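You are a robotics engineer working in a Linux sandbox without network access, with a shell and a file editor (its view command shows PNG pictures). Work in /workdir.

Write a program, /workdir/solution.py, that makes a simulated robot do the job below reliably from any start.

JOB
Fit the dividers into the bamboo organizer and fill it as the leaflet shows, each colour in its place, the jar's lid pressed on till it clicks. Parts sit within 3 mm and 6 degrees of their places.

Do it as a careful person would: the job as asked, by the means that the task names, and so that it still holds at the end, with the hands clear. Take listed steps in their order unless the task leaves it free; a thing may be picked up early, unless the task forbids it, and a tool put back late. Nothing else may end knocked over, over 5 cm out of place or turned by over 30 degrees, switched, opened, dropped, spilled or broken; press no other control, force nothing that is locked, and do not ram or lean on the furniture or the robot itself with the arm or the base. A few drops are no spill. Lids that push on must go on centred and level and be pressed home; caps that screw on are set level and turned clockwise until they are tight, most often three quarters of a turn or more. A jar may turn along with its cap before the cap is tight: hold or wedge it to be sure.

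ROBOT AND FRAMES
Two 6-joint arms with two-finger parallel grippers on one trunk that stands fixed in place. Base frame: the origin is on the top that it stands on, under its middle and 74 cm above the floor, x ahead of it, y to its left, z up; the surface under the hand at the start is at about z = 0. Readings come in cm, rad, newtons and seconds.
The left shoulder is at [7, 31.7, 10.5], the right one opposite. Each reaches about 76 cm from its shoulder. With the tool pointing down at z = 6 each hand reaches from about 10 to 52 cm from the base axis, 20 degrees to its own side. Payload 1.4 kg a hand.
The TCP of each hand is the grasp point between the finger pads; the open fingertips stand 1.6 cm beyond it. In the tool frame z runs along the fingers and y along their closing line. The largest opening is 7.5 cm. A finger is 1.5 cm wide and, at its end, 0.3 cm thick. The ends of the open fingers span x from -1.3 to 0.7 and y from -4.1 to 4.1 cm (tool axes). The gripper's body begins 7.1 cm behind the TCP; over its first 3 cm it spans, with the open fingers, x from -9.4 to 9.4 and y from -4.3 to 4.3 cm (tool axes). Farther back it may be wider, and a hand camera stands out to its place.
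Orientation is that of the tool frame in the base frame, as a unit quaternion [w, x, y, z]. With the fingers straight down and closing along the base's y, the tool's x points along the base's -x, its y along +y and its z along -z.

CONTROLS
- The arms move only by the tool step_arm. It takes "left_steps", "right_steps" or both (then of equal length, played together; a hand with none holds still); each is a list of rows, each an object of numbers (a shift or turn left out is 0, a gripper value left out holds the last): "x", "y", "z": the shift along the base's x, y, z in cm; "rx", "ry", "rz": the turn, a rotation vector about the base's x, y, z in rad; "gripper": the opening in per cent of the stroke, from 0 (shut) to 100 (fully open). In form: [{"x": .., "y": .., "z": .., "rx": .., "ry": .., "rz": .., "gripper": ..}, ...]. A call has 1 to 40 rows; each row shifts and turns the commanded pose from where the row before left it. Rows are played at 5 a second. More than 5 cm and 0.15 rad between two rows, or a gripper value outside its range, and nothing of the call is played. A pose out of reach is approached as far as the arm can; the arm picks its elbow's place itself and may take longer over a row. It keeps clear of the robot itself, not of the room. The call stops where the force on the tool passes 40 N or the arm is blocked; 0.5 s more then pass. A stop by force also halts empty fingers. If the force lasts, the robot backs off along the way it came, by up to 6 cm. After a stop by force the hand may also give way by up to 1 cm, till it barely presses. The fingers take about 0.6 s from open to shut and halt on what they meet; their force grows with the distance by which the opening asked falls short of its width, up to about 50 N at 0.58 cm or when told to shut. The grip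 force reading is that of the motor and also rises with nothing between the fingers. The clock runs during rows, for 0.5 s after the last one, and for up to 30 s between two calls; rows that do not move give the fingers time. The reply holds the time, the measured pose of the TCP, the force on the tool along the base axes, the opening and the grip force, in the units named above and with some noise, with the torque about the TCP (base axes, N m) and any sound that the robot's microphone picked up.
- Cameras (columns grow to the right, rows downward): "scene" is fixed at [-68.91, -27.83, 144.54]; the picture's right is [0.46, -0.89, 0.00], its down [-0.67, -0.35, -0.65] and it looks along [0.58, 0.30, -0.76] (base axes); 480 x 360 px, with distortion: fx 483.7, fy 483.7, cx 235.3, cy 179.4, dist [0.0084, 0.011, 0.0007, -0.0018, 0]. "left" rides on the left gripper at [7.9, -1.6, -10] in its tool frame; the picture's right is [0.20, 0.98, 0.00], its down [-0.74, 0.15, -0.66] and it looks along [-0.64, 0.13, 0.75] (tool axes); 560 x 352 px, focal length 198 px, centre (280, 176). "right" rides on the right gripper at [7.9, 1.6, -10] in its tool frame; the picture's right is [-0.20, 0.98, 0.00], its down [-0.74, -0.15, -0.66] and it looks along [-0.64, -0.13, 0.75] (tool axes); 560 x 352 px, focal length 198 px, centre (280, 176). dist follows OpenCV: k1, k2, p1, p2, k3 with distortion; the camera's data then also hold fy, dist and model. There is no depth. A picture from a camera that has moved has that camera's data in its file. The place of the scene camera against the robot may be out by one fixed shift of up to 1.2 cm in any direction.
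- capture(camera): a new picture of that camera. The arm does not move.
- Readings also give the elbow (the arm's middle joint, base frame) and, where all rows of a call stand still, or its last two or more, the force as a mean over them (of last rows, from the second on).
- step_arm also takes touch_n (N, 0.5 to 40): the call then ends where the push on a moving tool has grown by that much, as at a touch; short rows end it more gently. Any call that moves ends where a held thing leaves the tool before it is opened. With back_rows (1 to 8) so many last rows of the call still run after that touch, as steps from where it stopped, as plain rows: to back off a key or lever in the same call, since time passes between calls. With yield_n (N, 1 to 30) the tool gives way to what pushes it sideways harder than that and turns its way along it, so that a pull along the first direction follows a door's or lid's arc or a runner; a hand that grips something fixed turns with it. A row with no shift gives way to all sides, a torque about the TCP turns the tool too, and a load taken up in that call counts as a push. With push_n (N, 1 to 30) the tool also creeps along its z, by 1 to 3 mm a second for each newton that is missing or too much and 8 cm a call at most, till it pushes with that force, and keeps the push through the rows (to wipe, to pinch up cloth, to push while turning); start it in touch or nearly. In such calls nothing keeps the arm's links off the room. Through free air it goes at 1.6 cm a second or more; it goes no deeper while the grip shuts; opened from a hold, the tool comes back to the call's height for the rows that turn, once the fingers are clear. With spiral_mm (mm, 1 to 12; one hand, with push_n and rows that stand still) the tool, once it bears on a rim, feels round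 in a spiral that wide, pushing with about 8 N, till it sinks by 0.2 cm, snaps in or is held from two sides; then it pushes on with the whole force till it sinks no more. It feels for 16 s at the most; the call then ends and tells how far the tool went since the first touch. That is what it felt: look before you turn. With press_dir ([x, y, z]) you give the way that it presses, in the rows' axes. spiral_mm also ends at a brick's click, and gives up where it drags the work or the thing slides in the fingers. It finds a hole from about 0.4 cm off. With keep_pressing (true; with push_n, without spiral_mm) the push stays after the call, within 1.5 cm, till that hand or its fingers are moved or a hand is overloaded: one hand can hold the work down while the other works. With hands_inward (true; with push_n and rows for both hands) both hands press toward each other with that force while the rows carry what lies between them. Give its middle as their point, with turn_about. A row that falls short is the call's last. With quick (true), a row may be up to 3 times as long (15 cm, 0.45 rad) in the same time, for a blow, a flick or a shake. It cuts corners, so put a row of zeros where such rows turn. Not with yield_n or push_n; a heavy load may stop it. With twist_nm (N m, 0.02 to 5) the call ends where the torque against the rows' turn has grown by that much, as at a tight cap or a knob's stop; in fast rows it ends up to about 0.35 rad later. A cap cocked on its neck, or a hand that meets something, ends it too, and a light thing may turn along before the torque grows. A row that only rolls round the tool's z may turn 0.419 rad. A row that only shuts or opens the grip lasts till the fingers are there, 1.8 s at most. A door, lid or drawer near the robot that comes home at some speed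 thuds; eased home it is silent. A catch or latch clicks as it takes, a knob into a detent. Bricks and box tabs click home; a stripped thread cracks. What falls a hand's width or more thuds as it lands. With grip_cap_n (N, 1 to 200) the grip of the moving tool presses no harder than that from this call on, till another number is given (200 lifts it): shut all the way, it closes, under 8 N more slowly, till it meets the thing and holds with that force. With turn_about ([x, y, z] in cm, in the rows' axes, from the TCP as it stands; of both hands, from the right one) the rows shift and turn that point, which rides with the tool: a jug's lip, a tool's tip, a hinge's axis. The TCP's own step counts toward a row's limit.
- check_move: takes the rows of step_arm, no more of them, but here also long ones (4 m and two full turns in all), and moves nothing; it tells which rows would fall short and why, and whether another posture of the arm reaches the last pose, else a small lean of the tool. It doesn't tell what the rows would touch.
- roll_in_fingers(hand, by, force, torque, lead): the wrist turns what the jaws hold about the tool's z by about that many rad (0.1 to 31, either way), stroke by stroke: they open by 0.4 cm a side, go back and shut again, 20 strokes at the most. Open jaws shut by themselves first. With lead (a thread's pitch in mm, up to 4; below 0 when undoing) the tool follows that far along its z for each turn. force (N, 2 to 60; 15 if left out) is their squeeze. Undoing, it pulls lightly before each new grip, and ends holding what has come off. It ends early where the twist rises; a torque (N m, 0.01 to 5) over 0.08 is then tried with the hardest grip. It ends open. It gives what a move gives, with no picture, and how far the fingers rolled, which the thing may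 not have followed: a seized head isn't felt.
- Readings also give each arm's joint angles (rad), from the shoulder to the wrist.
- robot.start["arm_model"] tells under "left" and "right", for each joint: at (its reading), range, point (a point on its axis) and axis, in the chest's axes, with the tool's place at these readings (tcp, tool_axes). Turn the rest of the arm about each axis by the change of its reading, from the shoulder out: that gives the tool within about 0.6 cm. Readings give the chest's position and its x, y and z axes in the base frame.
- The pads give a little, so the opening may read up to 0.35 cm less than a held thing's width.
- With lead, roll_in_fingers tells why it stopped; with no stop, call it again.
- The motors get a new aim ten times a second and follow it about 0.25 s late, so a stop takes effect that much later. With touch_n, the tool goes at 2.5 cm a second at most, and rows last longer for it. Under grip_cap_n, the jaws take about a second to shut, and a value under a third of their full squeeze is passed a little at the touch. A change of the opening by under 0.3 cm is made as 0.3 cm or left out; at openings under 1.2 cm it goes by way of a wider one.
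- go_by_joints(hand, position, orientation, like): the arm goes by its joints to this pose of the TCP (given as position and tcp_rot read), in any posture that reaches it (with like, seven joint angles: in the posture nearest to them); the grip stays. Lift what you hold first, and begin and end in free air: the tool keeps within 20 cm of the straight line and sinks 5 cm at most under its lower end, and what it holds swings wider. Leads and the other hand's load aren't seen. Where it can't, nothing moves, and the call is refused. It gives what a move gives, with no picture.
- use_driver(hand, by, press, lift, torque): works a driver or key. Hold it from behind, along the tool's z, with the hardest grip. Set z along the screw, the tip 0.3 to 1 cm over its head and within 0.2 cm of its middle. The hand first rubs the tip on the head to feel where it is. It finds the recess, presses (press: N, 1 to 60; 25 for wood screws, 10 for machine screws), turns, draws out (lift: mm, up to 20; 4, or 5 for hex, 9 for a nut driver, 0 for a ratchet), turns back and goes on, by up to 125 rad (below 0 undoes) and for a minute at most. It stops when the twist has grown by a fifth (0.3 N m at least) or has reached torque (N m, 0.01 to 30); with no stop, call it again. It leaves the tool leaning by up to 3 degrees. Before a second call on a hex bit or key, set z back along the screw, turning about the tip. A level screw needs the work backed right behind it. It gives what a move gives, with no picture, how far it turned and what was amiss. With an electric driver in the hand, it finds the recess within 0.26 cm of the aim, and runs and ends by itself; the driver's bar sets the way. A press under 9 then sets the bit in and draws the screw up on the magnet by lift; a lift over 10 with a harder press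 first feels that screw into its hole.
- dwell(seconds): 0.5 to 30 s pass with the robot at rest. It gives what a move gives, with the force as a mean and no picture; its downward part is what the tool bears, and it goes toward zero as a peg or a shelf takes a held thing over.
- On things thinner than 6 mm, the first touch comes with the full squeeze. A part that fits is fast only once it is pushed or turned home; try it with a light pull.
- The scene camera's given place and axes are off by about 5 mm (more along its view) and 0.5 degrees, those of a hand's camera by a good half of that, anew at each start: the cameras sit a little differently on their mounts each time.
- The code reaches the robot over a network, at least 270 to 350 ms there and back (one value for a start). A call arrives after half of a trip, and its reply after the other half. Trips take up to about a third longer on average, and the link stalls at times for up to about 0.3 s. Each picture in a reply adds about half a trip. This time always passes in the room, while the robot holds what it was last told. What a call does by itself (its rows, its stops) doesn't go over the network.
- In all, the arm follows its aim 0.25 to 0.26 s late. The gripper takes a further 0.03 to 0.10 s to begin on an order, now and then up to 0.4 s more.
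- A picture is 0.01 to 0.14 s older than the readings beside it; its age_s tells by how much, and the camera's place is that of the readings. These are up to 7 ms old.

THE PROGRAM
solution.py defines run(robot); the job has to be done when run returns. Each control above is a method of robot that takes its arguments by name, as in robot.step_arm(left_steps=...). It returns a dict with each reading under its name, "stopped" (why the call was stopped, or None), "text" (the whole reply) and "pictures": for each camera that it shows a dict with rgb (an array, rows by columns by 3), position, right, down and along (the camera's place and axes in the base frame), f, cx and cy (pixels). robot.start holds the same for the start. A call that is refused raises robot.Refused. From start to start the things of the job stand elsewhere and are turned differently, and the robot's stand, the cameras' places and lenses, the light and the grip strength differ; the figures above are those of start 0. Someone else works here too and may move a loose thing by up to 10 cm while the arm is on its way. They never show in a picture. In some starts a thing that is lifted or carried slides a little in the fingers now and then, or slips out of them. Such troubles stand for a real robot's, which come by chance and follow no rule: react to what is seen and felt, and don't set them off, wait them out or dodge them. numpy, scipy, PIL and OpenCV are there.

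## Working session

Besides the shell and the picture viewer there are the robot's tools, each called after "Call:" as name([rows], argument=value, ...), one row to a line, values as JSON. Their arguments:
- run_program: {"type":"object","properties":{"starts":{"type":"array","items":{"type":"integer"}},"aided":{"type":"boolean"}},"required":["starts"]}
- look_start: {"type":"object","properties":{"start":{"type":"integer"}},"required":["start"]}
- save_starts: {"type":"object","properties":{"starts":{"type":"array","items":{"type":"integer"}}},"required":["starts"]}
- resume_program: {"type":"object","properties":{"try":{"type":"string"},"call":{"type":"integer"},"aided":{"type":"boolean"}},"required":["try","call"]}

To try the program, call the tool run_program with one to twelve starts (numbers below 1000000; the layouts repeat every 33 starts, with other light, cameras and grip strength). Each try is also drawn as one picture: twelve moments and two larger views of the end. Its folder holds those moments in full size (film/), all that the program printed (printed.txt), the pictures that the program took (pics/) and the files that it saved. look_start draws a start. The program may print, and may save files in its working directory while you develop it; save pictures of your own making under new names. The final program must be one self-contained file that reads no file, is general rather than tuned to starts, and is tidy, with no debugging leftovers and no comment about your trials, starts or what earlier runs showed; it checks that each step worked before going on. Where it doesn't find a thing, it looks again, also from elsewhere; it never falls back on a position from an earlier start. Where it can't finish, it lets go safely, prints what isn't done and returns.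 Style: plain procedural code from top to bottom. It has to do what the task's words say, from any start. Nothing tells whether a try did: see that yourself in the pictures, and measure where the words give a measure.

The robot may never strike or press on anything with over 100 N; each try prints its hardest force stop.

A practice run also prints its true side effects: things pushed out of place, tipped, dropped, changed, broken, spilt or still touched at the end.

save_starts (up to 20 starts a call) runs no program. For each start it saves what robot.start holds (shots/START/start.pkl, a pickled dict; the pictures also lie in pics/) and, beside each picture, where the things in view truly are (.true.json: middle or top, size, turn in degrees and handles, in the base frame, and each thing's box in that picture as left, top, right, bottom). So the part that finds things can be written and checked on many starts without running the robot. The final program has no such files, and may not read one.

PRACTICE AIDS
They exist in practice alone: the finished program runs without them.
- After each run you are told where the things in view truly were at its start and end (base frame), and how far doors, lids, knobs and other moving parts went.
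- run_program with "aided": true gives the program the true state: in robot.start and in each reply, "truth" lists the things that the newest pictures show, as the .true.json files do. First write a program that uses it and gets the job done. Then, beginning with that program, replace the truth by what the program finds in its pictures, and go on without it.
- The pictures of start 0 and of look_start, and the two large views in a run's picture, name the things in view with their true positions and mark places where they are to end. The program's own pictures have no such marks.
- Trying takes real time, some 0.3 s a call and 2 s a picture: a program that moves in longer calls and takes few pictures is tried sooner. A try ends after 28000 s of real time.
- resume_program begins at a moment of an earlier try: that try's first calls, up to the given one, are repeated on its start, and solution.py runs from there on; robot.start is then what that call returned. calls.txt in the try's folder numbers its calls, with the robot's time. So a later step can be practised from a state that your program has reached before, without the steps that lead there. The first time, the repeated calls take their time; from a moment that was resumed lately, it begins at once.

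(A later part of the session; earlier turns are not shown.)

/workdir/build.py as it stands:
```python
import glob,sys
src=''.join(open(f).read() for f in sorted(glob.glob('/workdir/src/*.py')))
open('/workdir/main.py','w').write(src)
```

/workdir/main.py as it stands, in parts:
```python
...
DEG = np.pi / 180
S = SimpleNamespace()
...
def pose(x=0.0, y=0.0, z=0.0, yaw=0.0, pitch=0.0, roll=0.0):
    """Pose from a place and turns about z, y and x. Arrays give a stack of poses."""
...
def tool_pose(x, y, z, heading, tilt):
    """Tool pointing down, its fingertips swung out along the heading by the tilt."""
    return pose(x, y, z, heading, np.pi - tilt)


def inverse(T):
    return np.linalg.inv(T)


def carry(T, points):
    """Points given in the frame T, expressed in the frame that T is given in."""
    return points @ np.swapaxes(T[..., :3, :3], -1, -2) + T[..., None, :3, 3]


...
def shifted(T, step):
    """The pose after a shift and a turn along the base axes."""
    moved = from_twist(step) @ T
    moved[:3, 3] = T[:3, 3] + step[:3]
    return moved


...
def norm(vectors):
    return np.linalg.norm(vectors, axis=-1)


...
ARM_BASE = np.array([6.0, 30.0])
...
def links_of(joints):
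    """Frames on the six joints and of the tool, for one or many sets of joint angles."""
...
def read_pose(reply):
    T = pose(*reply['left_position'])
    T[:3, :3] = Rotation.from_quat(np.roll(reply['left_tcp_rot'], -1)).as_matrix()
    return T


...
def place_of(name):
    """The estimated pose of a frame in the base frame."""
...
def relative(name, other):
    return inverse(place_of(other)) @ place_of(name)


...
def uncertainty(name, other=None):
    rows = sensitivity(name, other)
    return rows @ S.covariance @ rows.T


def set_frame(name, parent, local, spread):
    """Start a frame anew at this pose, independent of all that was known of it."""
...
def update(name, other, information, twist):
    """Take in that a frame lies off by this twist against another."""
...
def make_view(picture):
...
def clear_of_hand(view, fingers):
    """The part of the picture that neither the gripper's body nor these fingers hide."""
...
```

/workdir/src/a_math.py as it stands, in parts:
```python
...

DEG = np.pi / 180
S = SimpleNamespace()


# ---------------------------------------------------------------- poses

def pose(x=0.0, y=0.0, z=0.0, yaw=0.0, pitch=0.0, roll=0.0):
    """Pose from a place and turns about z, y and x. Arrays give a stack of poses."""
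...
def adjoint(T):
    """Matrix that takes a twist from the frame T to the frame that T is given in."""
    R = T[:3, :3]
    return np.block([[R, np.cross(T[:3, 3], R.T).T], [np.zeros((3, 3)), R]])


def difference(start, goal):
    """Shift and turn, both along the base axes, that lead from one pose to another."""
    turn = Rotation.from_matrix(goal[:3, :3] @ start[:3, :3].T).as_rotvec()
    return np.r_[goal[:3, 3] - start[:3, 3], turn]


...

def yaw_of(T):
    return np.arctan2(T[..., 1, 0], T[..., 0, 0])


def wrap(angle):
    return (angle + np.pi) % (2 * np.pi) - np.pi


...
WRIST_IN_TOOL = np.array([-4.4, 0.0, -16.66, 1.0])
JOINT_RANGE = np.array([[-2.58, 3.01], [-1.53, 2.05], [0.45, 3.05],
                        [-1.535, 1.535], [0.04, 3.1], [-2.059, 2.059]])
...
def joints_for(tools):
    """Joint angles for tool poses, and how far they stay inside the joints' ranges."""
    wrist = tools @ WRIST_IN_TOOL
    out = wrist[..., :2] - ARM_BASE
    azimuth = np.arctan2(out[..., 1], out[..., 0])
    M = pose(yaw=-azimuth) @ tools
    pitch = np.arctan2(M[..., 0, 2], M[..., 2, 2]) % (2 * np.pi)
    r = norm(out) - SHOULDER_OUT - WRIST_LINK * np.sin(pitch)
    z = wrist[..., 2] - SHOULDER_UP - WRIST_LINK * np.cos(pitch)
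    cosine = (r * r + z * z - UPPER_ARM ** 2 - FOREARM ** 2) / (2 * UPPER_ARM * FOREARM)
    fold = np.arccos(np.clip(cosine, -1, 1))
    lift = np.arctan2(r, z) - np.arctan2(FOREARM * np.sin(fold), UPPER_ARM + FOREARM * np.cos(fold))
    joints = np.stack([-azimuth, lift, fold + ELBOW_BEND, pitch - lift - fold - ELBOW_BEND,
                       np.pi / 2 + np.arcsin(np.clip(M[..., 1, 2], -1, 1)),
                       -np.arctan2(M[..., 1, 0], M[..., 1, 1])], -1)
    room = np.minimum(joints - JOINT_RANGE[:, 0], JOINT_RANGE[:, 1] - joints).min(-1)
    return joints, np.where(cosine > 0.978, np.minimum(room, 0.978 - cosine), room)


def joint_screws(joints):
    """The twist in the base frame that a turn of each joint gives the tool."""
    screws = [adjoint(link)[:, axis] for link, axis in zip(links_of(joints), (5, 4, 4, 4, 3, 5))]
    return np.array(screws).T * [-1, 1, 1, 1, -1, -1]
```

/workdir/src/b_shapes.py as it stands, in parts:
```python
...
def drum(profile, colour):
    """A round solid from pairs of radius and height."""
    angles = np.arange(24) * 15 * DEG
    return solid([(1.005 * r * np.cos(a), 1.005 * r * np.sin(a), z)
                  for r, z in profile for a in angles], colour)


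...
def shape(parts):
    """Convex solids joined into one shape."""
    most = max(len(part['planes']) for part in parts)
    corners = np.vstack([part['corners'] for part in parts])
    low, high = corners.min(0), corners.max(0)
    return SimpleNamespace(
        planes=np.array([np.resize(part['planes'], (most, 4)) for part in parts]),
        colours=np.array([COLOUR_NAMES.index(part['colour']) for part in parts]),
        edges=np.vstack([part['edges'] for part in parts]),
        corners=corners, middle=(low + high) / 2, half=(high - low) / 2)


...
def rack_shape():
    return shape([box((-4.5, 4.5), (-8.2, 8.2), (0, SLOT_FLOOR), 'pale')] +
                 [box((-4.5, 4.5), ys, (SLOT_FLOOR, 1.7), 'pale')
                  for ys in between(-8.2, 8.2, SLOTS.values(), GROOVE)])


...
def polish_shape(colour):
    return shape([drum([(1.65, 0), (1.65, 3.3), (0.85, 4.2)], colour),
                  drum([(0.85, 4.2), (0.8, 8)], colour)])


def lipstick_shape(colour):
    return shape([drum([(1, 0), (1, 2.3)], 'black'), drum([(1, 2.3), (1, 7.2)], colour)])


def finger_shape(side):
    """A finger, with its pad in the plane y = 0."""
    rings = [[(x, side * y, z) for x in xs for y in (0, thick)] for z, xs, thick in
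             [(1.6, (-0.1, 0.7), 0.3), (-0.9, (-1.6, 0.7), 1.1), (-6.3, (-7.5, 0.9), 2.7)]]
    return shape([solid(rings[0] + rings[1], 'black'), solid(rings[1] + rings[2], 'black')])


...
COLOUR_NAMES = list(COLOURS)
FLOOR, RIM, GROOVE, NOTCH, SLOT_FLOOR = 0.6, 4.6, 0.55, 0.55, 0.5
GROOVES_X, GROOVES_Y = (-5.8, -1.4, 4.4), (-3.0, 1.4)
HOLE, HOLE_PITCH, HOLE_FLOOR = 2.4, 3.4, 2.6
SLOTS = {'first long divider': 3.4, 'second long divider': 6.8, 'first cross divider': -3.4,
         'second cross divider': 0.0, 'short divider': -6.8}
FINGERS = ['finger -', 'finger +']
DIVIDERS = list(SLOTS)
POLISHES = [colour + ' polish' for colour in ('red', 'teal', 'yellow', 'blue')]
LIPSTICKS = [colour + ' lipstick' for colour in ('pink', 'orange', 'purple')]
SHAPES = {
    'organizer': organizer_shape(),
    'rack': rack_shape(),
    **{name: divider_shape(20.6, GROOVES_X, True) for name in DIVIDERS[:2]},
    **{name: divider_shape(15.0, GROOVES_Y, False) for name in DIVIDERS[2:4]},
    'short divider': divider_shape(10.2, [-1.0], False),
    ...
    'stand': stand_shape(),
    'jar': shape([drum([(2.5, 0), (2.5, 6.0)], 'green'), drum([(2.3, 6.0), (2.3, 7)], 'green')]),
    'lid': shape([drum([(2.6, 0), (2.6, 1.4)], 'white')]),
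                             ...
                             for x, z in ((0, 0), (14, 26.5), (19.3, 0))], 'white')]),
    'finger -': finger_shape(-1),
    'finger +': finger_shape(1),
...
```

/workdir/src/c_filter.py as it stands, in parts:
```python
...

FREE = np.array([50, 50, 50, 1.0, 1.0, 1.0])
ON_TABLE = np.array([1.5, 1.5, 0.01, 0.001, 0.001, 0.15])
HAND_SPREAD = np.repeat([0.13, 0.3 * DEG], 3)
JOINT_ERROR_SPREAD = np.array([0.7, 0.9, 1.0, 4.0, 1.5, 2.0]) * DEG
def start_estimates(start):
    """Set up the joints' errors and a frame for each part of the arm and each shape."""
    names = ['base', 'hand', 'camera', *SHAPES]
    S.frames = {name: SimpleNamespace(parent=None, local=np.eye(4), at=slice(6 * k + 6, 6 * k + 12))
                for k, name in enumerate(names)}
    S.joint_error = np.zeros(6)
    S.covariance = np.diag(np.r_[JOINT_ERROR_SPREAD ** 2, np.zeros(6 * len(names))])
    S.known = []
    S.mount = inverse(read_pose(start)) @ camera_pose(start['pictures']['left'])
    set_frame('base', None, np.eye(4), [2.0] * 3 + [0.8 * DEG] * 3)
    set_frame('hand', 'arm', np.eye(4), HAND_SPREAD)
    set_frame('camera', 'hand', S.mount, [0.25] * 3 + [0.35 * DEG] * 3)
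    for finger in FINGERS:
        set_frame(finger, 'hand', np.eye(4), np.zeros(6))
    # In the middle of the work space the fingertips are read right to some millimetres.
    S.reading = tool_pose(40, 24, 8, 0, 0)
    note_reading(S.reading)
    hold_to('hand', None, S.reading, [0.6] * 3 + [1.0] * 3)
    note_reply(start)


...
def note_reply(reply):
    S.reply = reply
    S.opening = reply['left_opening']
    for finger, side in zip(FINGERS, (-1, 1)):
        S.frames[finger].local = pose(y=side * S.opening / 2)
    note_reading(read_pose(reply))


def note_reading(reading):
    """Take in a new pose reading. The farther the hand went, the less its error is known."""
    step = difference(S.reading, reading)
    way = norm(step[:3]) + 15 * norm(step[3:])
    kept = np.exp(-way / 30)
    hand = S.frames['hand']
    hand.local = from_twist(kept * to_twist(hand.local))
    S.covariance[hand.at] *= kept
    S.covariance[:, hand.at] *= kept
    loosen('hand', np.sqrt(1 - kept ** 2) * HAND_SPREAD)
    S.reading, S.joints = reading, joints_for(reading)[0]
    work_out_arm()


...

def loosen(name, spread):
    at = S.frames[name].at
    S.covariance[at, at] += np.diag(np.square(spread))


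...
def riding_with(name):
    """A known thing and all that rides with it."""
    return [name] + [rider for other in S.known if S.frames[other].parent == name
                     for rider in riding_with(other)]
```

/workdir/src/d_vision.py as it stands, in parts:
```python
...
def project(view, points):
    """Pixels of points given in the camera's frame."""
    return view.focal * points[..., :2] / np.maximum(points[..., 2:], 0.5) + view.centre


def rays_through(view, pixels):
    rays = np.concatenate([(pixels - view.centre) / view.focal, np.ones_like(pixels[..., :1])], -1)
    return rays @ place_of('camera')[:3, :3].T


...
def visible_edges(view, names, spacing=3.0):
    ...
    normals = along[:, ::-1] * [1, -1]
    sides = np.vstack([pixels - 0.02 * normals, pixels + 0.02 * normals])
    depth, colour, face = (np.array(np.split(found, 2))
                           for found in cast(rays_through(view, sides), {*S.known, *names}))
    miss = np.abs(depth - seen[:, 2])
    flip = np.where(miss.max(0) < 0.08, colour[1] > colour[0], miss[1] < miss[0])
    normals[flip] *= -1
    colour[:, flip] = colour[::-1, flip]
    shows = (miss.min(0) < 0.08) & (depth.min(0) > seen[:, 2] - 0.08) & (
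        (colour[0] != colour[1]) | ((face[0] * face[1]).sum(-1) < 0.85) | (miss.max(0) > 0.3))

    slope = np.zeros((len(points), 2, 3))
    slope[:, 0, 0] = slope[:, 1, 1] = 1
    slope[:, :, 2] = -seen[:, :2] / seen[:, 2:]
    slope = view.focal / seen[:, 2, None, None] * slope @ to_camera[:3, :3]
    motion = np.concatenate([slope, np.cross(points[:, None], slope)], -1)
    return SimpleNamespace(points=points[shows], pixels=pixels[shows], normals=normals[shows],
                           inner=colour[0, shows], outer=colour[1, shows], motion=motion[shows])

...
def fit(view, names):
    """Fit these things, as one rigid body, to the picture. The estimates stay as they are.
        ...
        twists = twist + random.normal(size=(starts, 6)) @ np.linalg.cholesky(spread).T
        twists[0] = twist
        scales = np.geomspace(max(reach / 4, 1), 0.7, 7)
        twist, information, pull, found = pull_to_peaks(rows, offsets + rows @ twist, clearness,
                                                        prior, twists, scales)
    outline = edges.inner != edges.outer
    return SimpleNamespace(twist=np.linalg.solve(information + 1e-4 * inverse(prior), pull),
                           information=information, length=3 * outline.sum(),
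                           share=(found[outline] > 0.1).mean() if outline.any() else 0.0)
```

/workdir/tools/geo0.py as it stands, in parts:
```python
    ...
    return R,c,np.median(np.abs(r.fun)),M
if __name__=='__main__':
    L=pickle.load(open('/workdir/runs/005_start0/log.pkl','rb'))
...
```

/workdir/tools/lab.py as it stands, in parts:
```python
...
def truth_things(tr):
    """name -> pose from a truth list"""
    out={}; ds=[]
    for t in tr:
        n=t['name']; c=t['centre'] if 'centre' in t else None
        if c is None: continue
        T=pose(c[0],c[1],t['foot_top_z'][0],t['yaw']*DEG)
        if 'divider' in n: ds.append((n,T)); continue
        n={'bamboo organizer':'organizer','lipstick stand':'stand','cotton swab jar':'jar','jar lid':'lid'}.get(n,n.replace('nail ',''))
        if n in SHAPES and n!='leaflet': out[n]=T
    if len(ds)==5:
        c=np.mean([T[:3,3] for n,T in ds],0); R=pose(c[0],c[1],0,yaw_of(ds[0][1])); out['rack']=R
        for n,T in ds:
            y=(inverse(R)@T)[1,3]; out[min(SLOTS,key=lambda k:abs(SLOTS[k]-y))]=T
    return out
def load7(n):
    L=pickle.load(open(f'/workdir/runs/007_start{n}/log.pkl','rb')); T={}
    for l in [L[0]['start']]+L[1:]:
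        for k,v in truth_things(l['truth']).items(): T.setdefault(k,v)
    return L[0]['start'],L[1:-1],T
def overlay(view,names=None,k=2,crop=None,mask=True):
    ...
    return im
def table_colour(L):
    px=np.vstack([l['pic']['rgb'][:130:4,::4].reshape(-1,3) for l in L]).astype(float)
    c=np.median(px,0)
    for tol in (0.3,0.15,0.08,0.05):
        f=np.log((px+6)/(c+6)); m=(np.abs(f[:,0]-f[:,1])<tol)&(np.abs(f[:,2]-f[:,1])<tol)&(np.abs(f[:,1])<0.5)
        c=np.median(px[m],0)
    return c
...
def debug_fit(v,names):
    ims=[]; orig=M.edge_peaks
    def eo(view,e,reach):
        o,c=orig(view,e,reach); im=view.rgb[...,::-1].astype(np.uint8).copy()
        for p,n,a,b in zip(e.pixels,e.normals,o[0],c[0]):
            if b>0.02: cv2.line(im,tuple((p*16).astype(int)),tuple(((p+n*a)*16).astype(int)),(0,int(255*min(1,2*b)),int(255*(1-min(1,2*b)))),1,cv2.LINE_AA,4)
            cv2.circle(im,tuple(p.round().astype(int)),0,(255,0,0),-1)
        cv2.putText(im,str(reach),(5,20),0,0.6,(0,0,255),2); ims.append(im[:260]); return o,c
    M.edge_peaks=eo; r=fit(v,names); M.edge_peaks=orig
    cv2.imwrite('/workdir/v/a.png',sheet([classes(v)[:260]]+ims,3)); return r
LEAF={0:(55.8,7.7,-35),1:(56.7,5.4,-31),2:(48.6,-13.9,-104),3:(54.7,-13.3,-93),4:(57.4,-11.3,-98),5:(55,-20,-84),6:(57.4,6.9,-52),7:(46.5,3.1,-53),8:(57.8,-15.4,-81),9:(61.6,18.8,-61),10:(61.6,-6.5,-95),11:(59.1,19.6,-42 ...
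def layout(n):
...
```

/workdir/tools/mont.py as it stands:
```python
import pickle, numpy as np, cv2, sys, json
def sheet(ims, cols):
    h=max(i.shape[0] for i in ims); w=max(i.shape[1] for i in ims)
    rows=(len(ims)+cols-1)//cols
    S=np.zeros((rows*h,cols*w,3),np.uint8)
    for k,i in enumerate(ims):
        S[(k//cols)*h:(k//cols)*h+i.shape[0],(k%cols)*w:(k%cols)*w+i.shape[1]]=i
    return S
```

```bash
cd /workdir; export OMP_NUM_THREADS=1 OPENBLAS_NUM_THREADS=1
python3 - <<'EOF'
import re
p='/workdir/src/b_shapes.py'; s=open(p).read()
s=s.replace("""drum([(1.65, 0), (1.65, 3.3), (0.85, 4.2)], colour),
                  drum([(0.85, 4.2), (0.8, 8)], colour)])""","""drum([(1.62, 0), (1.62, 3.0), (0.85, 4.3)], colour),
                  drum([(0.79, 4.3), (0.79, 8)], colour)])""")
s=s.replace("drum([(1, 0), (1, 2.3)], 'black'), drum([(1, 2.3), (1, 7.2)], colour)","drum([(0.99, 0), (0.99, 2.4)], 'black'),\n                  drum([(0.99, 2.4), (0.99, 7.2)], colour)")
s=s.replace("""    rings = [[(x, side * y, z) for x in xs for y in (0, thick)] for z, xs, thick in
             [(1.6, (-0.1, 0.7), 0.3), (-0.9, (-1.6, 0.7), 1.1), (-6.3, (-7.5, 0.9), 2.7)]]""","""    rings = [[(x, side * y, z) for x in (back, 0.72) for y in ys] for z, back, ys in
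             [(1.42, -0.48, (0, 0.25)), (-1.23, -2.55, (0, 0.71)), (-6.6, -8.26, (0.69, 2.94))]]""")
s=s.replace("= 0.6, 4.6, 0.55, 0.55, 0.5","= 0.6, 4.6, 0.48, 0.5, 0.5").replace("= 2.4, 3.4, 2.6","= 2.25, 3.4, 2.75")
s=s.replace("SLOTS.values(), GROOVE)","SLOTS.values(), 0.6)")
s=s.replace("drum([(2.5, 0), (2.5, 6.0)], 'green'), drum([(2.3, 6.0), (2.3, 7)], 'green')]),","drum([(2.5, 0), (2.5, 6.3)], 'green'),\n                  drum([(2.27, 6.3), (2.27, 7)], 'green')]),")
open(p,'w').write(s)
p='/workdir/src/d_vision.py'; s=open(p).read()
s=s.replace("""    shows = (miss.min(0) < 0.08) & (depth.min(0) > seen[:, 2] - 0.08) & (
        (colour[0] != colour[1]) | ((face[0] * face[1]).sum(-1) < 0.85) | (miss.max(0) > 0.3))
""","""    crease = ((face[0] * face[1]).sum(-1) < 0.85) | (miss.max(0) > 0.3)
    shows = (miss.min(0) < 0.08) & (depth.min(0) > seen[:, 2] - 0.08) & (
        (colour[0] != colour[1]) | crease & (colour[0] != COLOUR_NAMES.index('black')))
""")
s=s.replace("""                           share=(found[outline] > 0.1).mean() if outline.any() else 0.0)""","""                           share=(found[outline] > 0.1).sum() / max(outline.sum(), 1),
                           creases=(found[~outline] > 0.1).sum() / max((~outline).sum(), 1))""")
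open(p,'w').write(s)
EOF
cat > src/e_seeing.py <<'EOF'


# ---------------------------------------------------------------- finding and following things

LOOSE_THINGS = ['organizer', 'leaflet', 'rack', 'stand', 'jar', 'lid', *POLISHES, *LIPSTICKS]
WOOD = {COLOUR_NAMES.index(colour) for colour in ('bamboo', 'pale', 'brown')}
WHITE = COLOUR_NAMES.index('white')


def colour_of_table(pictures):
    """The commonest colour near the arm's base, where the pictures show mostly table."""
    pixels = np.vstack([picture['rgb'][:130:4, ::4].reshape(-1, 3) for picture in pictures]) + 6.0
    colour = np.median(pixels, 0)
    for tolerance in (0.3, 0.15, 0.08, 0.05):
        red, green, blue = np.log(pixels / colour).T
        alike = (np.maximum(abs(red - green), abs(blue - green)) < tolerance) & (abs(green) < 0.5)
        colour = np.median(pixels[alike], 0)
    return colour - 6


def corners_of(names):
    """The corners of these things, in the first one's frame."""
    return np.vstack([carry(relative(name, names[0]), SHAPES[name].corners) for name in names])


def paint_outline(canvas, pixels, value):
    cv2.fillConvexPoly(canvas, cv2.convexHull(np.int32(pixels.clip(-3e3, 3e3) * 16)), value, shift=4)


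def blobs_of(view, names):
    """The largest patches with the colours of these things that no other thing explains."""
    colours = {colour for name in names for colour in SHAPES[name].colours} - {COLOUR_NAMES.index('black')}
    colours |= WOOD if colours & WOOD else set()
    free = np.uint8(view.clear)
    for other in set(S.known) - set(names):
        if colours & set(SHAPES[other].colours) or other == 'leaflet' and colours & WOOD:
            paint_outline(free, project(view, carry(relative(other, 'camera'), SHAPES[other].corners)), 0)
    free = cv2.erode(free, np.ones((3, 3)))
    mask = free * (view.likely[list(colours)].sum(0) > 0.5 * view.likely.sum(0) + 0.3)
    mask = cv2.morphologyEx(cv2.morphologyEx(mask, cv2.MORPH_OPEN, np.ones((3, 3))),
                            cv2.MORPH_CLOSE, np.ones((3, 3)))
    _, labels, stats, _ = cv2.connectedComponentsWithStats(mask)
    largest = [k + 1 for k in np.argsort(-stats[1:, cv2.CC_STAT_AREA])[:4]
               if stats[k + 1, cv2.CC_STAT_AREA] > 50]
    return [cv2.findNonZero(np.uint8(labels == k))[:, 0].astype(float) for k in largest], free


def match_blob(view, blob, free, corners, rest):
    """The pose on the table whose outline best covers the blob, and how well it does."""
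    scale = min(1.0, 50 / np.ptp(blob, axis=0).max())
    free = cv2.resize(free, None, fx=scale, fy=scale, interpolation=cv2.INTER_NEAREST)
    patch = np.zeros_like(free)
    paint_outline(patch, blob * scale, 1)
    patch &= free
    corners = carry(rest, corners)
    corners = corners[ConvexHull(corners).vertices]
    eye, ray = place_of('camera')[:3, 3], rays_through(view, blob.mean(0))
    middle = eye + ray * (corners[:, 2].mean() - eye[2]) / min(ray[2], -0.05)
    size = norm(corners[:, :2]).max()
    doubt = np.sqrt(uncertainty('camera')[3:, 3:].trace()) * norm(middle - eye) / 2

    def overlap(pixels):
        canvas = np.zeros_like(free)
        paint_outline(canvas, pixels * scale, 1)
        return cv2.countNonZero(canvas & patch) / cv2.countNonZero(canvas & free | patch)

    random = np.random.default_rng(0)
    best = np.array([[*middle[:2], 0, 0]])
    for step, turn, count in [(0.5, 3, 300), (0.25, 0.4, 150), (0.1, 0.2, 100), (0.04, 0.06, 80)]:
        spread = [step * (size + 1), step * (size + 1), step * doubt, turn]
        draws = np.vstack([best, np.resize(best, (count, 4)) + random.normal(size=(count, 4)) * spread])
        poses = pose(*draws.T)
        scores = np.array([overlap(pixels) for pixels in
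                           project(view, carry(inverse(place_of('camera')) @ poses, corners))])
        scores -= 0.01 * np.square(draws[:, 2] / doubt)
        best = draws[np.argsort(-scores)[:8]]
    return pose(*best[0] * [1, 1, 0, 1]) @ rest, scores.max()


def find(view, names, rests=(np.eye(4),)):
    """Look for a thing, with what rides on it, anywhere on the table. Tells if it is found."""
    name, frame = names[0], S.frames[names[0]]
    before = frame.parent, frame.local, S.covariance.copy()
    blobs, free = blobs_of(view, names)
    corners = corners_of(names)
    if name in LIPSTICKS:
        corners = corners[len(corners) // 2:]
    matches = [match_blob(view, blob, free, corners, rest) for blob in blobs for rest in rests]
    for place, score in sorted(matches, key=lambda match: -match[1]):
        if score < 0.65 or norm(place[:2, 3] - ARM_BASE) > 90:
            continue
        set_frame(name, None, place, np.zeros(6))
        loosen_on_table(name, 1.0, 0.12)
        result = fit(view, names)
        S.trace.append((name, score, result and result.share, result and result.length, place))
        if result and result.share > 0.7 and result.length >= 50:
            update(name, 'camera', 0.1 * result.information, result.twist)
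            S.known += [other for other in names if other not in S.known]
            return True
    frame.parent, frame.local, S.covariance = before
    return False


def loosen_on_table(name, shift, turn):
    """Allow for a thing having slid and turned on its support."""
    axes = np.kron(np.eye(2), place_of(name)[:3, :3])
    at = S.frames[name].at
    S.covariance[at, at] += axes.T @ np.diag(np.square([shift, shift, 0.01, 1e-3, 1e-3, turn])) @ axes
EOF
cat > /tmp/t.py <<'EOF'
import sys; sys.path.insert(0,'/workdir/tools')
from lab import *
for st in map(int,sys.argv[1:]):
    start,L,T=load7(st); T['leaflet']=layout(st%33)[1]['leaflet']
    print(st,[(l['tag'],)+tuple((lambda P:(norm(P[:2,3]-ARM_BASE).round(),np.round(np.arctan2(*(P[:2,3]-ARM_BASE)[::-1])/DEG),P[2,3].round(),np.round(np.arccos(-P[2,2])/DEG)))(read_pose(l['r']))) for l in L])
EOF
python3 build.py; python3 /tmp/t.py 1 | sed 's/np.float64//g; s/[()]//g'
```

```text
1 ['first', 30.0, 68.0, 15.0, 9.0, 'rack', 42.0, 13.0, 14.0, 16.0, 'rack', 47.0, 10.0, 13.0, 29.0, 'rack', 53.0, 16.0, 13.0, 31.0, 'rack', 50.0, 10.0, 13.0, 25.0, 'org', 37.0, -15.0, 14.0, 5.0, 'org', 30.0, -16.0, 16.0, 5.0, 'org', 38.0, -10.0, 13.0, 11.0, 'org', 38.0, -11.0, 13.0, 19.0, 'org', 35.0, -16.0, 13.0, 30.0, 'org', 38.0, -21.0, 13.0, 10.0, 'org', 38.0, -21.0, 13.0, 14.0, 'org', 40.0, -20.0, 13.0, 35.0, 'org', 26.0, -15.0, 14.0, 1.0, 'org', 40.0, -16.0, 13.0, 15.0, 'items', 30.0, -20.0, 15.0, 10.0, 'items', 34.0, -40.0, 14.0, 10.0, 'items', 36.0, -55.0, 14.0, 15.0, 'items', 30.0, -65.0, 14.0, 10.0, 'items', 22.0, -75.0, 14.0, 0.0, 'items', 22.0, -50.0, 16.0, 10.0, 'items', 24.0, -30.0, 13.0, 1.0, 'items', 24.0, -30.0, 13.0, 0.0, 'items', 20.0, -10.0, 14.0, 0.0, 'items', 33.0, -45.0, 13.0, 9.0]
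```

```bash
cd /workdir; export OMP_NUM_THREADS=1 OPENBLAS_NUM_THREADS=1
python3 - <<'EOF'
p='/workdir/src/a_math.py'; s=open(p).read()
s=s.replace('''DEG = np.pi / 180
S = SimpleNamespace()
''','''DEG = np.pi / 180
S = SimpleNamespace()


class Trouble(Exception):
    """A step did not work."""
''')
s=s.replace('''def yaw_of(T):''','''def apart(start, goals):
    """How far a pose is from others, a turn counting as the way of a point 12 cm out."""
    return norm(goals[..., :3, 3] - start[:3, 3]) + 8.5 * norm(norm(goals[..., :3, :3] - start[:3, :3]))


def yaw_of(T):''')
s=s.replace('''    room = np.minimum(joints - JOINT_RANGE[:, 0], JOINT_RANGE[:, 1] - joints).min(-1)
    return joints, np.where(cosine > 0.978, np.minimum(room, 0.978 - cosine), room)
''','''    return joints


def room_of(joints):
    """How far the joints stay inside their ranges. The elbow needs twice the room."""
    room = np.minimum(joints - JOINT_RANGE[:, 0], JOINT_RANGE[:, 1] - joints)
    return (room * [1, 1, 0.5, 1, 1, 1]).min(-1)
''').replace('"""Joint angles for tool poses, and how far they stay inside the joints\' ranges."""','"""Joint angles for tool poses. For a pose out of reach the elbow is straight."""')
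s=s.replace("[0.45, 3.05]","[0.42, 3.05]")
open(p,'w').write(s)

p='/workdir/src/b_shapes.py'; s=open(p).read()
s=s.replace('''    low, high = corners.min(0), corners.max(0)
''','''    low, high = corners.min(0), corners.max(0)
    edges = np.vstack([part['edges'] for part in parts])
    skin = np.vstack([np.linspace(a, b, int(3 * norm(b - a)) + 2) for a, b in edges[:, :2]])
    skin = skin[np.unique((skin / 0.8).round(), axis=0, return_index=True)[1]]
''').replace('''        edges=np.vstack([part['edges'] for part in parts]),
        corners=corners, middle''','''        edges=edges, skin=skin, corners=corners, middle''').replace('"""Convex solids joined into one shape."""','"""Convex solids joined into one shape. Its skin is a set of points along its edges."""')
s=s.replace("""    'finger -': finger_shape(-1),""","""    'trunk': shape([drum([(6.5, 0), (6.5, 10)], 'black'), drum([(3.5, 10), (3.5, 60)], 'black')]),
    'arm base': shape([drum([(4.5, 0), (4.5, 13)], 'black')]),
    'right hand': shape([drum([(5, -2), (10, 6), (10, 30)], 'black')]),
    'finger -': finger_shape(-1),""")
s=s.replace("FINGERS = ['finger -', 'finger +']","FINGERS = ['finger -', 'finger +']\nROBOT_PARTS = ['trunk', 'arm base', 'right hand']")
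open(p,'w').write(s)

p='/workdir/src/c_filter.py'; s=open(p).read()
s=s.replace("""FREE = np.array([50, 50, 50, 1.0, 1.0, 1.0])
ON_TABLE = np.array([1.5, 1.5, 0.01, 0.001, 0.001, 0.15])
""","""EXACT = np.zeros(6)
""")
s=s.replace("""        set_frame(finger, 'hand', np.eye(4), np.zeros(6))
""","""        set_frame(finger, 'hand', np.eye(4), EXACT)
    set_frame('arm base', None, pose(*ARM_BASE), EXACT)
    set_frame('right hand', None, pose(*start['right_position']), EXACT)
    for divider, y in SLOTS.items():
        set_frame(divider, 'rack', pose(0, y, SLOT_FLOOR), [0.1, 0.04, 0.01, 0.01, 0.001, 0.003])
""")
s=s.replace("joints_for(reading)[0]","joints_for(reading)")
s=s.replace("""    step = difference(S.reading, reading)
    way = norm(step[:3]) + 15 * norm(step[3:])
    kept = np.exp(-way / 30)
""","""    kept = np.exp(-apart(S.reading, reading) / 30)
""")
s=s.replace('''def loosen(name, spread):
    at = S.frames[name].at
    S.covariance[at, at] += np.diag(np.square(spread))
''','''def loosen(name, spread, axes=np.eye(4)):
    """Allow for a frame having moved by this much, along axes that are given in it."""
    at, change = S.frames[name].at, adjoint(axes) * spread
    S.covariance[at, at] += change @ change.T


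def loosen_on_table(name, shift, turn):
    """Allow for a thing having slid and turned on its support."""
    upright = inverse(place_of(name))
    upright[:3, 3] = 0
    loosen(name, [shift, shift, 0.005, 5e-4, 5e-4, turn], upright)
''')
open(p,'w').write(s)

p='/workdir/src/e_seeing.py'; s=open(p).read()
s=s[:s.index("def loosen_on_table")]
s=s.replace("set_frame(name, None, place, np.zeros(6))","set_frame(name, None, place, EXACT)").replace("WHITE = COLOUR_NAMES.index('white')\n","")
s=s.replace("        S.trace.append((name, score, result and result.share, result and result.length, place))\n","")
s=s.replace("def blobs_of(view, names):","def blobs_of(view, names, explained):").replace("for other in set(S.known) - set(names):","for other in explained:")
s=s.replace("def find(view, names, rests=(np.eye(4),)):","def find(view, name, rests=(np.eye(4),)):").replace("""    name, frame = names[0], S.frames[names[0]]
""","""    names, frame = riding_with(name) if name in S.known or name != 'rack' else ['rack', *DIVIDERS], S.frames[name]
""").replace("blobs_of(view, names)\n","blobs_of(view, names, [other for other in S.known\n                                         if other not in names or name not in S.lost])\n")
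s=s.replace("""            S.known += [other for other in names if other not in S.known]
""","""            S.known += [other for other in names if other not in S.known]
            S.lost -= set(names)
""")
s+='''def agrees(result, share=0.6):
    return result is not None and result.length >= 40 and result.share > share


def follow(view, name):
    """Update a thing from the picture. If its place is seen to be empty, it counts as lost."""
    names, before = riding_with(name), S.covariance.copy()
    result = fit(view, names)
    if result is None or result.length < 40:
        return
    if not agrees(result, 0.75):
        if S.frames[name].parent == 'hand':
            loosen(name, [0.6, 0.05, 0.6, 0.01, 0.15, 0.01], relative('hand', name))
        else:
            loosen_on_table(name, 0.7, 0.08)
        wider = fit(view, names)
        if agrees(wider, max(result.share + 0.12, 0.65)):
            result = wider
        else:
            S.covariance = before
    if agrees(result):
        update(name, 'camera', result.information, result.twist)
        view.seen.add(name)
        S.lost -= set(names)
    elif result.share < 0.4 and result.length > 70:
        S.lost.add(name)


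def observe(view, closely=()):
    """Take in a picture: the camera's pose, the things that show, and those that moved."""
    note_reading(view.reading)
    view.seen = set()
    resting = [name for name in S.known if name not in {*S.lost, *riding_with('hand'), 'leaflet'}]
    for slack in (0, 5) if resting else ():
        loosen('hand', slack * HAND_SPREAD)
        result = fit(view, resting)
        if agrees(result, 0.7):
            update(resting[0], 'camera', 0.1 * result.information, result.twist)
        if result is None or result.length < 150 or result.share > 0.7:
            break
    for name in S.known:
        if S.frames[name].parent in (None, 'hand') or name in closely:
            follow(view, name)
    for name in LOOSE_THINGS:
        if name not in view.seen and S.frames[name].parent is None and find(view, name):
            follow(view, name)


def fit_fingers(view):
    """Learn from the outline of the empty fingers how the camera sits on the hand."""
    clear, view.clear = view.clear, clear_of_hand(view, [])
    result = fit(view, FINGERS)
    if agrees(result, 0.7):
        update(FINGERS[0], 'camera', 0.3 * result.information, result.twist)
    view.clear = clear
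'''
open(p,'w').write(s)
p='/workdir/src/c_filter.py'; s=open(p).read()
s=s.replace("    S.known = []\n","    S.known, S.lost = [], set()\n")
open(p,'w').write(s)
p='/workdir/tools/lab.py'; s=open(p).read()
s=s.replace("def table_colour(L):","def table_colour0(L):")
open(p,'w').write(s)
EOF
cat > tools/det.py <<'EOF'
from lab import *
def report(T,tag=''):
    msg=''
    for n in LOOSE_THINGS:
        if n not in T: continue
        if n not in S.known: msg+=f' {n[:8]}:MISSING'; continue
        d=difference(T[n],place_of(n)); y=wrap(d[5])/DEG
        if n=='stand': y=(y+90)%180-90
        if n not in('organizer','rack','stand','leaflet'): y=0
        if norm(d[:3])>(0.9 if n!='leaflet' else 0) or abs(y)>2: msg+=f' {n[:8]}:{d[:2].round(1)},{y:.0f}'
    print(tag,msg,S.lost or '')
if __name__=='__main__':
  for st in map(int,sys.argv[1:]):
    start,L,T=load7(st); T['leaflet']=layout(st%33)[1]['leaflet']; start_estimates(start)
    L=[l for l in L if l['tag']=='org'][1::-1]+[l for l in L if l['tag']=='rack'][:1]+[l for l in L if l['tag']=='items'][:6]
    S.table_colour=colour_of_table([l['pic'] for l in L]); ims=[]
    for k,l in enumerate(L):
        t0=time.time(); note_reply(l['r']); v=make_view(l['pic']); n0=len(S.known)
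        if k<3: fit_fingers(v)
        observe(v); print(k,[n[:6] for n in S.known[n0:]],'%.1fs'%(time.time()-t0),end='; '); ims.append(overlay(v,k=1))
    print(); report(T,st); cv2.imwrite('/workdir/v/a.png',sheet(ims,3))
EOF
python3 build.py; cd tools; python3 det.py 1 4 13 19 21 35
```

```text
0 ['organi', 'stand', 'red po'] 0.9s; 1 ['leafle', 'rack', 'first ', 'second', 'first ', 'second', 'short '] 0.8s; 2 [] 0.7s; 3 [] 0.5s; 4 ['lid', 'orange', 'purple'] 0.7s; 5 ['jar'] 0.6s; 6 ['yellow', 'pink l'] 0.6s; 7 ['teal p', 'blue p'] 0.8s; 8 [] 0.4s; 
1  organize:[ 0.  -0.4],179 leaflet:[  5.5 -28.2],90 
0 ['organi', 'leafle', 'rack', 'first ', 'second', 'first ', 'second', 'short ', 'red po'] 1.0s; 1 [] 0.5s; 2 [] 1.0s; 3 ['stand', 'teal p', 'pink l'] 0.7s; 4 ['lid'] 0.6s; 5 [] 0.6s; 6 ['yellow', 'orange', 'purple'] 0.8s; 7 ['jar', 'blue p'] 0.9s; 8 [] 0.5s; 
4  organize:[ 0.2 -0.9],180 leaflet:[0.4 0.2],1 stand:[ 0.1 -0.9],0 jar:[ 0.1 -1. ],0 lid:[ 0.1 -0.9],0 orange l:[ 0.2 -0.9],0 purple l:[ 0.1 -1. ],0 
0 ['organi', 'leafle', 'rack', 'first ', 'second', 'first ', 'second', 'short ', 'stand', 'red po', 'pink l', 'orange'] 1.2s; 1 [] 0.7s; 2 [] 0.7s; 3 [] 0.6s; 4 [] 0.5s; 5 ['jar', 'lid'] 0.9s; 6 ['blue p'] 0.5s; 7 ['teal p', 'yellow', 'purple'] 0.4s; 8 [] 0.4s; 
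13  leaflet:[  5.1 -27.6],95 
0 ['organi', 'leafle', 'rack', 'first ', 'second', 'first ', 'second', 'short '] 0.9s; 1 [] 0.7s; 2 [] 0.4s; 3 ['red po', 'yellow', 'pink l'] 1.3s; 4 ['teal p', 'orange'] 1.0s; 5 ['jar'] 1.0s; 6 ['stand', 'purple'] 1.0s; 7 ['lid', 'blue p'] 0.7s; 8 [] 0.5s; 
19  organize:[-0.4  0.6],-179 leaflet:[-0.6  2.1],1 rack:[-0.5  1.3],1 red poli:[-0.9  0.3],0 
0 ['organi', 'leafle', 'stand', 'pink l', 'purple'] 1.0s; 1 ['rack', 'first ', 'second', 'first ', 'second', 'short '] 0.5s; 2 [] 0.9s; 3 ['lid'] 0.4s; 4 [] 0.6s; 5 ['jar'] 0.6s; 6 ['red po', 'orange'] 0.6s; 7 ['teal p', 'yellow'] 0.5s; 8 [] 0.3s; 
21  organize:[-0.3 -0.5],-179 leaflet:[-1.5  0.7],0 jar:[ 0.1 -0.9],0 blue pol:MISSING 
0 ['organi', 'leafle', 'red po', 'orange'] 1.1s; 1 [] 0.5s; 2 ['rack', 'first ', 'second', 'first ', 'second', 'short '] 0.6s; 3 ['teal p', 'pink l', 'purple'] 0.6s; 4 [] 0.9s; 5 ['jar', 'lid'] 0.8s; 6 ['yellow'] 0.7s; 7 ['blue p'] 0.6s; 8 [] 0.4s; 
35  organize:[-0.6 -0.2],179 leaflet:[ 7.  -0.5],-1 stand:MISSING 
```

```bash
cd /workdir; export OMP_NUM_THREADS=1 OPENBLAS_NUM_THREADS=1
cat > src/f_ways.py <<'EOF'


# ---------------------------------------------------------------- clearance and free ways

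FAR = 2.0
HAND_BALLS = np.array([(x, y, z, 2.4) for x in (-7, -1.6) for y in (-2.6, 2.6) for z in (-9.3, -13)] +
                      [(-4.3, 0, -10, 3), (4, -1, -11, 2), (8.7, -1.7, -11, 2.1),
                       (-4.4, 0, -17, 5), (-4.4, 0, -23, 5)])


def skin_of(name, frame):
    """Points on a thing and on what rides with it, as balls without radius in this frame."""
    points = np.vstack([carry(relative(part, frame), SHAPES[part].skin) for part in riding_with(name)])
    return np.c_[points, np.zeros(len(points))]


def hand_balls(opening):
    """Balls that cover the hand at this opening, in the tool's frame."""
    points = np.vstack([np.vstack([SHAPES[finger].corners, SHAPES[finger].skin]) + [0, side * opening / 2, 0]
                        for finger, side in zip(FINGERS, (-1, 1))])
    return np.vstack([HAND_BALLS, np.c_[points, np.zeros(len(points))]])


def obstacles(*leaving_out):
    left_out = [rider for name in leaving_out for rider in riding_with(name)]
    return [name for name in S.known + ROBOT_PARTS if name not in left_out]


def clearance(tools, balls, names):
    """The least gap between balls that ride with each pose and the table or these things."""
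    points = carry(tools, balls[:, :3])
    radii = np.broadcast_to(balls[:, 3], points.shape[:-1])
    gaps = np.minimum(points[..., 2] - radii, FAR)
    low, high = (points - radii[..., None]).min(1), (points + radii[..., None]).max(1)
    for name in names:
        model, T = SHAPES[name], place_of(name)
        margin = 1.5 if name == 'leaflet' else 0
        middle, half = carry(T, model.middle)[0], abs(T[:3, :3]) @ model.half + FAR + margin
        close = np.flatnonzero(((low < middle + half) & (high > middle - half)).all(-1))
        local = (points[close] - T[:3, 3]) @ T[:3, :3]
        outside = norm(np.maximum(abs(local - model.middle) - model.half, 0))
        rows, columns = np.nonzero(outside - radii[close] < FAR + margin)
        heights = local[rows, columns] @ model.planes[..., :3].transpose(0, 2, 1) + model.planes[:, None, :, 3]
        gap = np.maximum(heights.max(-1).min(0), np.where(outside > 0, outside, -np.inf)[rows, columns])
        at = close[rows], columns
        gaps[at] = np.minimum(gaps[at], gap - radii[at] - margin)
    return gaps.min(1)


def joints_reaching(tools):
    """Joint readings that bring the true tool to these poses, and their room to the limits."""
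    joints = joints_for(inverse(place_of('base')) @ tools @ inverse(S.frames['hand'].local))
    return joints - S.joint_error, np.minimum(room_of(joints), room_of(joints - S.joint_error))


def true_tools(joints):
    return place_of('base') @ links_of(joints + S.joint_error)[-1] @ S.frames['hand'].local


def strain(tools):
    """A cost for poses near the limits of the arm. It is infinite beyond them."""
    room = joints_reaching(tools)[1]
    return np.where(room > 0.05, 6 * np.exp(-room.clip(0) / 0.08), np.inf)


def crowding(tools, costs, balls, names):
    """The costs with a share added for small gaps. Each cost has its poses in the last axis."""
    costs, usable = costs.copy(), np.isfinite(costs)
    if usable.any():
        gaps = clearance(tools[usable].reshape(-1, 4, 4), balls, names).reshape(usable.sum(), -1).min(1)
        costs[usable] += np.where(gaps > 0.12, 6 * np.exp(-gaps.clip(0) / 0.3), np.inf)
    return costs


def shortest_way(states, weights, finish, free):
    """The cheapest way over the states from the first one, each having a cost for ending there."""
    gaps = norm((states[:, None] - states) * weights)
    ahead = (gaps + finish).min(1)
    by_way_of = np.full(gaps.shape, np.inf)
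    by_way_of[0, 0], ways = 0, {}
    for _ in range(2500):
        a, b = np.unravel_index((by_way_of + 1.2 * ahead).argmin(), gaps.shape)
        cost, by_way_of[a, b] = by_way_of[a, b], np.inf
        if not np.isfinite(cost + ahead[b]):
            break
        if a == b or free(np.linspace(states[a], states[b], int(gaps[a, b] / 1.2) + 2)):
            ways[b] = ways.get(a, []) + [states[b]]
            if finish[b] <= ahead[b]:
                return np.array(ways[b])
            by_way_of[b] = cost + gaps[b] + 2
            by_way_of[:, list(ways)] = np.inf
    return None


def way_to(goal):
    """Joint readings on a free way for the hand, and what it holds, to this pose."""
    target, room = joints_reaching(goal)
    if room < 0.01:
        raise Trouble('a pose is out of reach')
    ends = np.array([place_of('hand'), goal])
    balls, names = hand_balls(S.opening), obstacles(S.held)
    if S.held:
        balls = np.vstack([balls, skin_of(S.held, 'hand')])
    end_gaps = clearance(ends, balls, names)
    upright = relative(S.held, 'hand')[:3, 2] if S.held else np.zeros(3)
    lowest = min(0.85, (ends[:, 2, :3] @ upright).min() - 0.05)

    def clear(tools):
        needed = np.min([gap - 0.1 + 0.3 * apart(end, tools) for end, gap in zip(ends, end_gaps)], 0)
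        return (clearance(tools, balls, names) > np.minimum(needed, 1.5)) & (tools[:, 2, :3] @ upright > lowest)

    states = np.array([S.joints, target])
    if clear(true_tools(np.linspace(*states, int(apart(*ends) / 1.2) + 3))).all():
        return states
    random = np.random.default_rng(0)
    blend = random.uniform(-0.6, 1.6, (900, 1)).clip(0, 1)
    joints = S.joints + blend * (target - S.joints)
    up, out, aside, swing = random.uniform([0, -9, -0.12, -0.1], [11, 3, 0.12, 0.45], (900, 4)).T
    tools, radial = true_tools(joints), pose(yaw=-joints[:, 0])
    places = tools[:, :3, 3] + (radial @ pose(out, 30 * aside, up))[:, :3, 3]
    tools = radial @ pose(pitch=-swing) @ inverse(radial) @ tools
    tools[:, :3, 3] = places
    joints, room = joints_reaching(tools)
    joints, tools = joints[room > 0.08], tools[room > 0.08]
    states = np.vstack([states, joints[clear(tools)][:200]])
    finish = np.where(np.arange(len(states)) == 1, 0, np.inf)
    way = shortest_way(states, [35, 30, 22, 20, 18, 12], finish, lambda line: clear(true_tools(line)).all())
    if way is None:
        raise Trouble('there is no free way')
    return way
EOF
cat > src/g_moves.py <<'EOF'


# ---------------------------------------------------------------- moves

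STROKE = 7.5


def play(aims, **options):
    """Lead the commanded pose through these readings."""
    rows = [dict(zip(('x', 'y', 'z', 'rx', 'ry', 'rz'), difference(a, b).tolist()))
            for a, b in zip([S.aim, *aims], aims)]
    S.aim = aims[-1]
    for first in range(0, len(rows), 40):
        send(rows[first:first + 40], **options)


def send(rows, **options):
    note_reply(S.robot.step_arm(left_steps=rows, **options))
    S.heard += S.reply['text']
    if S.reply['stopped'] or 'out of reach' in S.reply['text']:
        S.aim = S.reading
        raise Trouble(f"the arm stopped: {S.reply['stopped'] or 'out of reach'}")


def eased(count):
    """Shares of a way that starts and ends gently."""
    return (1 - np.cos(np.linspace(0, np.pi, int(count) + 2)[1:])) / 2


def reading_for(tool):
    joints, room = joints_reaching(tool)
    if np.min(room) < -0.02:
        raise Trouble('a pose is out of reach')
    return links_of(joints)[-1]


def slide(goal, pace=1.0):
    """Move the tool straight to a pose, by about the pace in cm a row."""
    aim = reading_for(goal)
    step = difference(S.aim, aim)
    play([shifted(S.aim, share * step) for share in eased(apart(S.aim, aim) / pace)])


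def travel(goal):
    """Move the tool to a pose, on a way that keeps clear of everything."""
    way = way_to(goal)
    way[0] = joints_for(S.aim)
    aims = []
    for a, b in zip(way, way[1:]):
        count = max(abs(b - a) @ [45, 35, 25, 20, 18, 8] / 3.5, abs(b - a).max() / 0.07)
        aims += [links_of(a + share * (b - a))[-1] for share in eased(count + 1)]
    play(aims)
    if norm(difference(S.reading, S.aim)[:3]) > 0.7 and norm(S.reply['left_contact_force']) > 12:
        raise Trouble('the hand is blocked')
    S.aim = shifted(S.aim, 0.3 * difference(S.aim, S.reading))


def settle(goal, tolerance, tries=5):
    """Correct the tool's pose by the readings until it is within the tolerance."""
    for _ in range(tries):
        aim = reading_for(goal)
        if apart(aim, S.reading) < tolerance:
            return
        step = difference(S.reading, aim)
        play([shifted(S.aim, share * step) for share in eased(apart(aim, S.reading) / 0.8)])


def set_opening(opening):
    send([{'gripper': float(np.clip(100 * opening / STROKE, 0, 100))}], grip_cap_n=200)


def take_picture():
    return S.robot.capture(camera='left')['pictures']['left']


def look(*closely):
    """Take a picture and learn from it. Gives the names of the things that were confirmed."""
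    if S.held:
        loosen(S.held, [0.03, 0.005, 0.03, 0.001, 0.01, 0.001], relative('hand', S.held))
    view = make_view(take_picture())
    observe(view, closely)
    return view.seen


def around(radius, azimuth, height, tilt):
    """A tool pose given around the arm's base."""
    x, y = ARM_BASE + radius * np.array([np.cos(azimuth), np.sin(azimuth)])
    return tool_pose(x, y, height, azimuth, tilt)
EOF
cat > solution.py <<'EOF'
import sys,pickle; sys.path.insert(0,'/workdir')
from main import *
def run(robot):
    S.robot=robot; start_estimates(robot.start); S.aim=S.reading; S.held=None; S.heard=''
    L=[]
    for r,az,z,t in [(27,25,17,22),(27,-10,17,22),(27,-45,17,22),(22,-80,15.5,0),(23,-50,15.5,0),(23,-20,15.5,0),(23,10,15.5,0),(16,-25,15,-5),(16,-70,15,-5)]:
        travel(around(r,az*DEG,z,t*DEG)); c=robot.capture(camera='left')
        L.append(dict(pic=c['pictures']['left'],truth=c['truth'],r={k:v for k,v in S.reply.items() if k not in('pictures','truth')},tag=(r,az,z,t)))
        print(r,az,difference(S.aim,S.reading).round(2),S.reply['t'])
    pickle.dump((robot.start,L),open('log.pkl','wb'))
EOF
python3 build.py; cat > /tmp/t.py <<'EOF'
import sys; sys.path.insert(0,'/workdir/tools')
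from lab import *
s,T=layout(0); start_estimates(s); S.held=None
for r,az,z,t in [(27,25,17,22),(27,-10,17,22),(27,-45,17,22),(22,-80,15.5,0),(23,-50,15.5,0),(23,-20,15.5,0),(23,10,15.5,0),(16,-25,15,-5),(16,-70,15,-5)]:
    g=around(r,az*DEG,z,t*DEG); q,room=joints_reaching(g); print(q/DEG,room,clearance(g[None],hand_balls(7.5),obstacles()),len(way_to(g))); note_reading(g)
print({k:len(v.skin) for k,v in SHAPES.items()})
EOF
python3 /tmp/t.py
```

```text
[-25.   -10.35 103.95  64.41  90.     0.  ] 0.4108612237334377 [2.] 2
[ 10.   -10.35 103.95  64.41  90.    -0.  ] 0.4108612237334379 [2.] 2
[ 45.   -10.35 103.95  64.41  90.    -0.  ] 0.4108612237334377 [2.] 2
[80.   -1.48 99.25 82.23 90.   -0.  ] 0.09978058874222784 [0.93] 2
[50.    0.69 97.09 82.22 90.   -0.  ] 0.10005519898749404 [2.] 2
[20.    0.69 97.09 82.22 90.   -0.  ] 0.10005519898749404 [2.] 2
[-10.     0.69  97.09  82.22  90.    -0.  ] 0.10005519898749404 [2.] 2
[ 25.   -10.16 109.23  85.93  90.    -0.  ] 0.035201420767171365 [2.] 2
[ 70.   -10.16 109.23  85.93  90.    -0.  ] 0.035201420767171365 [2.] 2
{'organizer': 700, 'rack': 390, 'first long divider': 99, 'second long divider': 99, 'first cross divider': 67, 'second cross divider': 67, 'short divider': 47, 'red polish': 128, 'teal polish': 128, 'yellow polish': 128, 'blue polish': 128, 'pink lipstick': 80, 'orange lipstick': 80, 'purple lipstick': 80, 'stand': 240, 'jar': 248, 'lid': 72, 'leaflet': 369, 'trunk': 1944, 'arm base': 456, 'right hand': 1264, 'finger -': 87, 'finger +': 87}
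```

```bash
cd /workdir; sed -i 's/(22,-80,15.5,0),(23,-50,15.5,0),(23,-20,15.5,0),(23,10,15.5,0),(16,-25,15,-5),(16,-70,15,-5)/(22,-80,15,6),(23,-50,15,6),(23,-20,15,6),(23,10,15,6),(16,-25,14.5,0),(16,-70,14.5,0)/' solution.py
```

```text
(no output)
```

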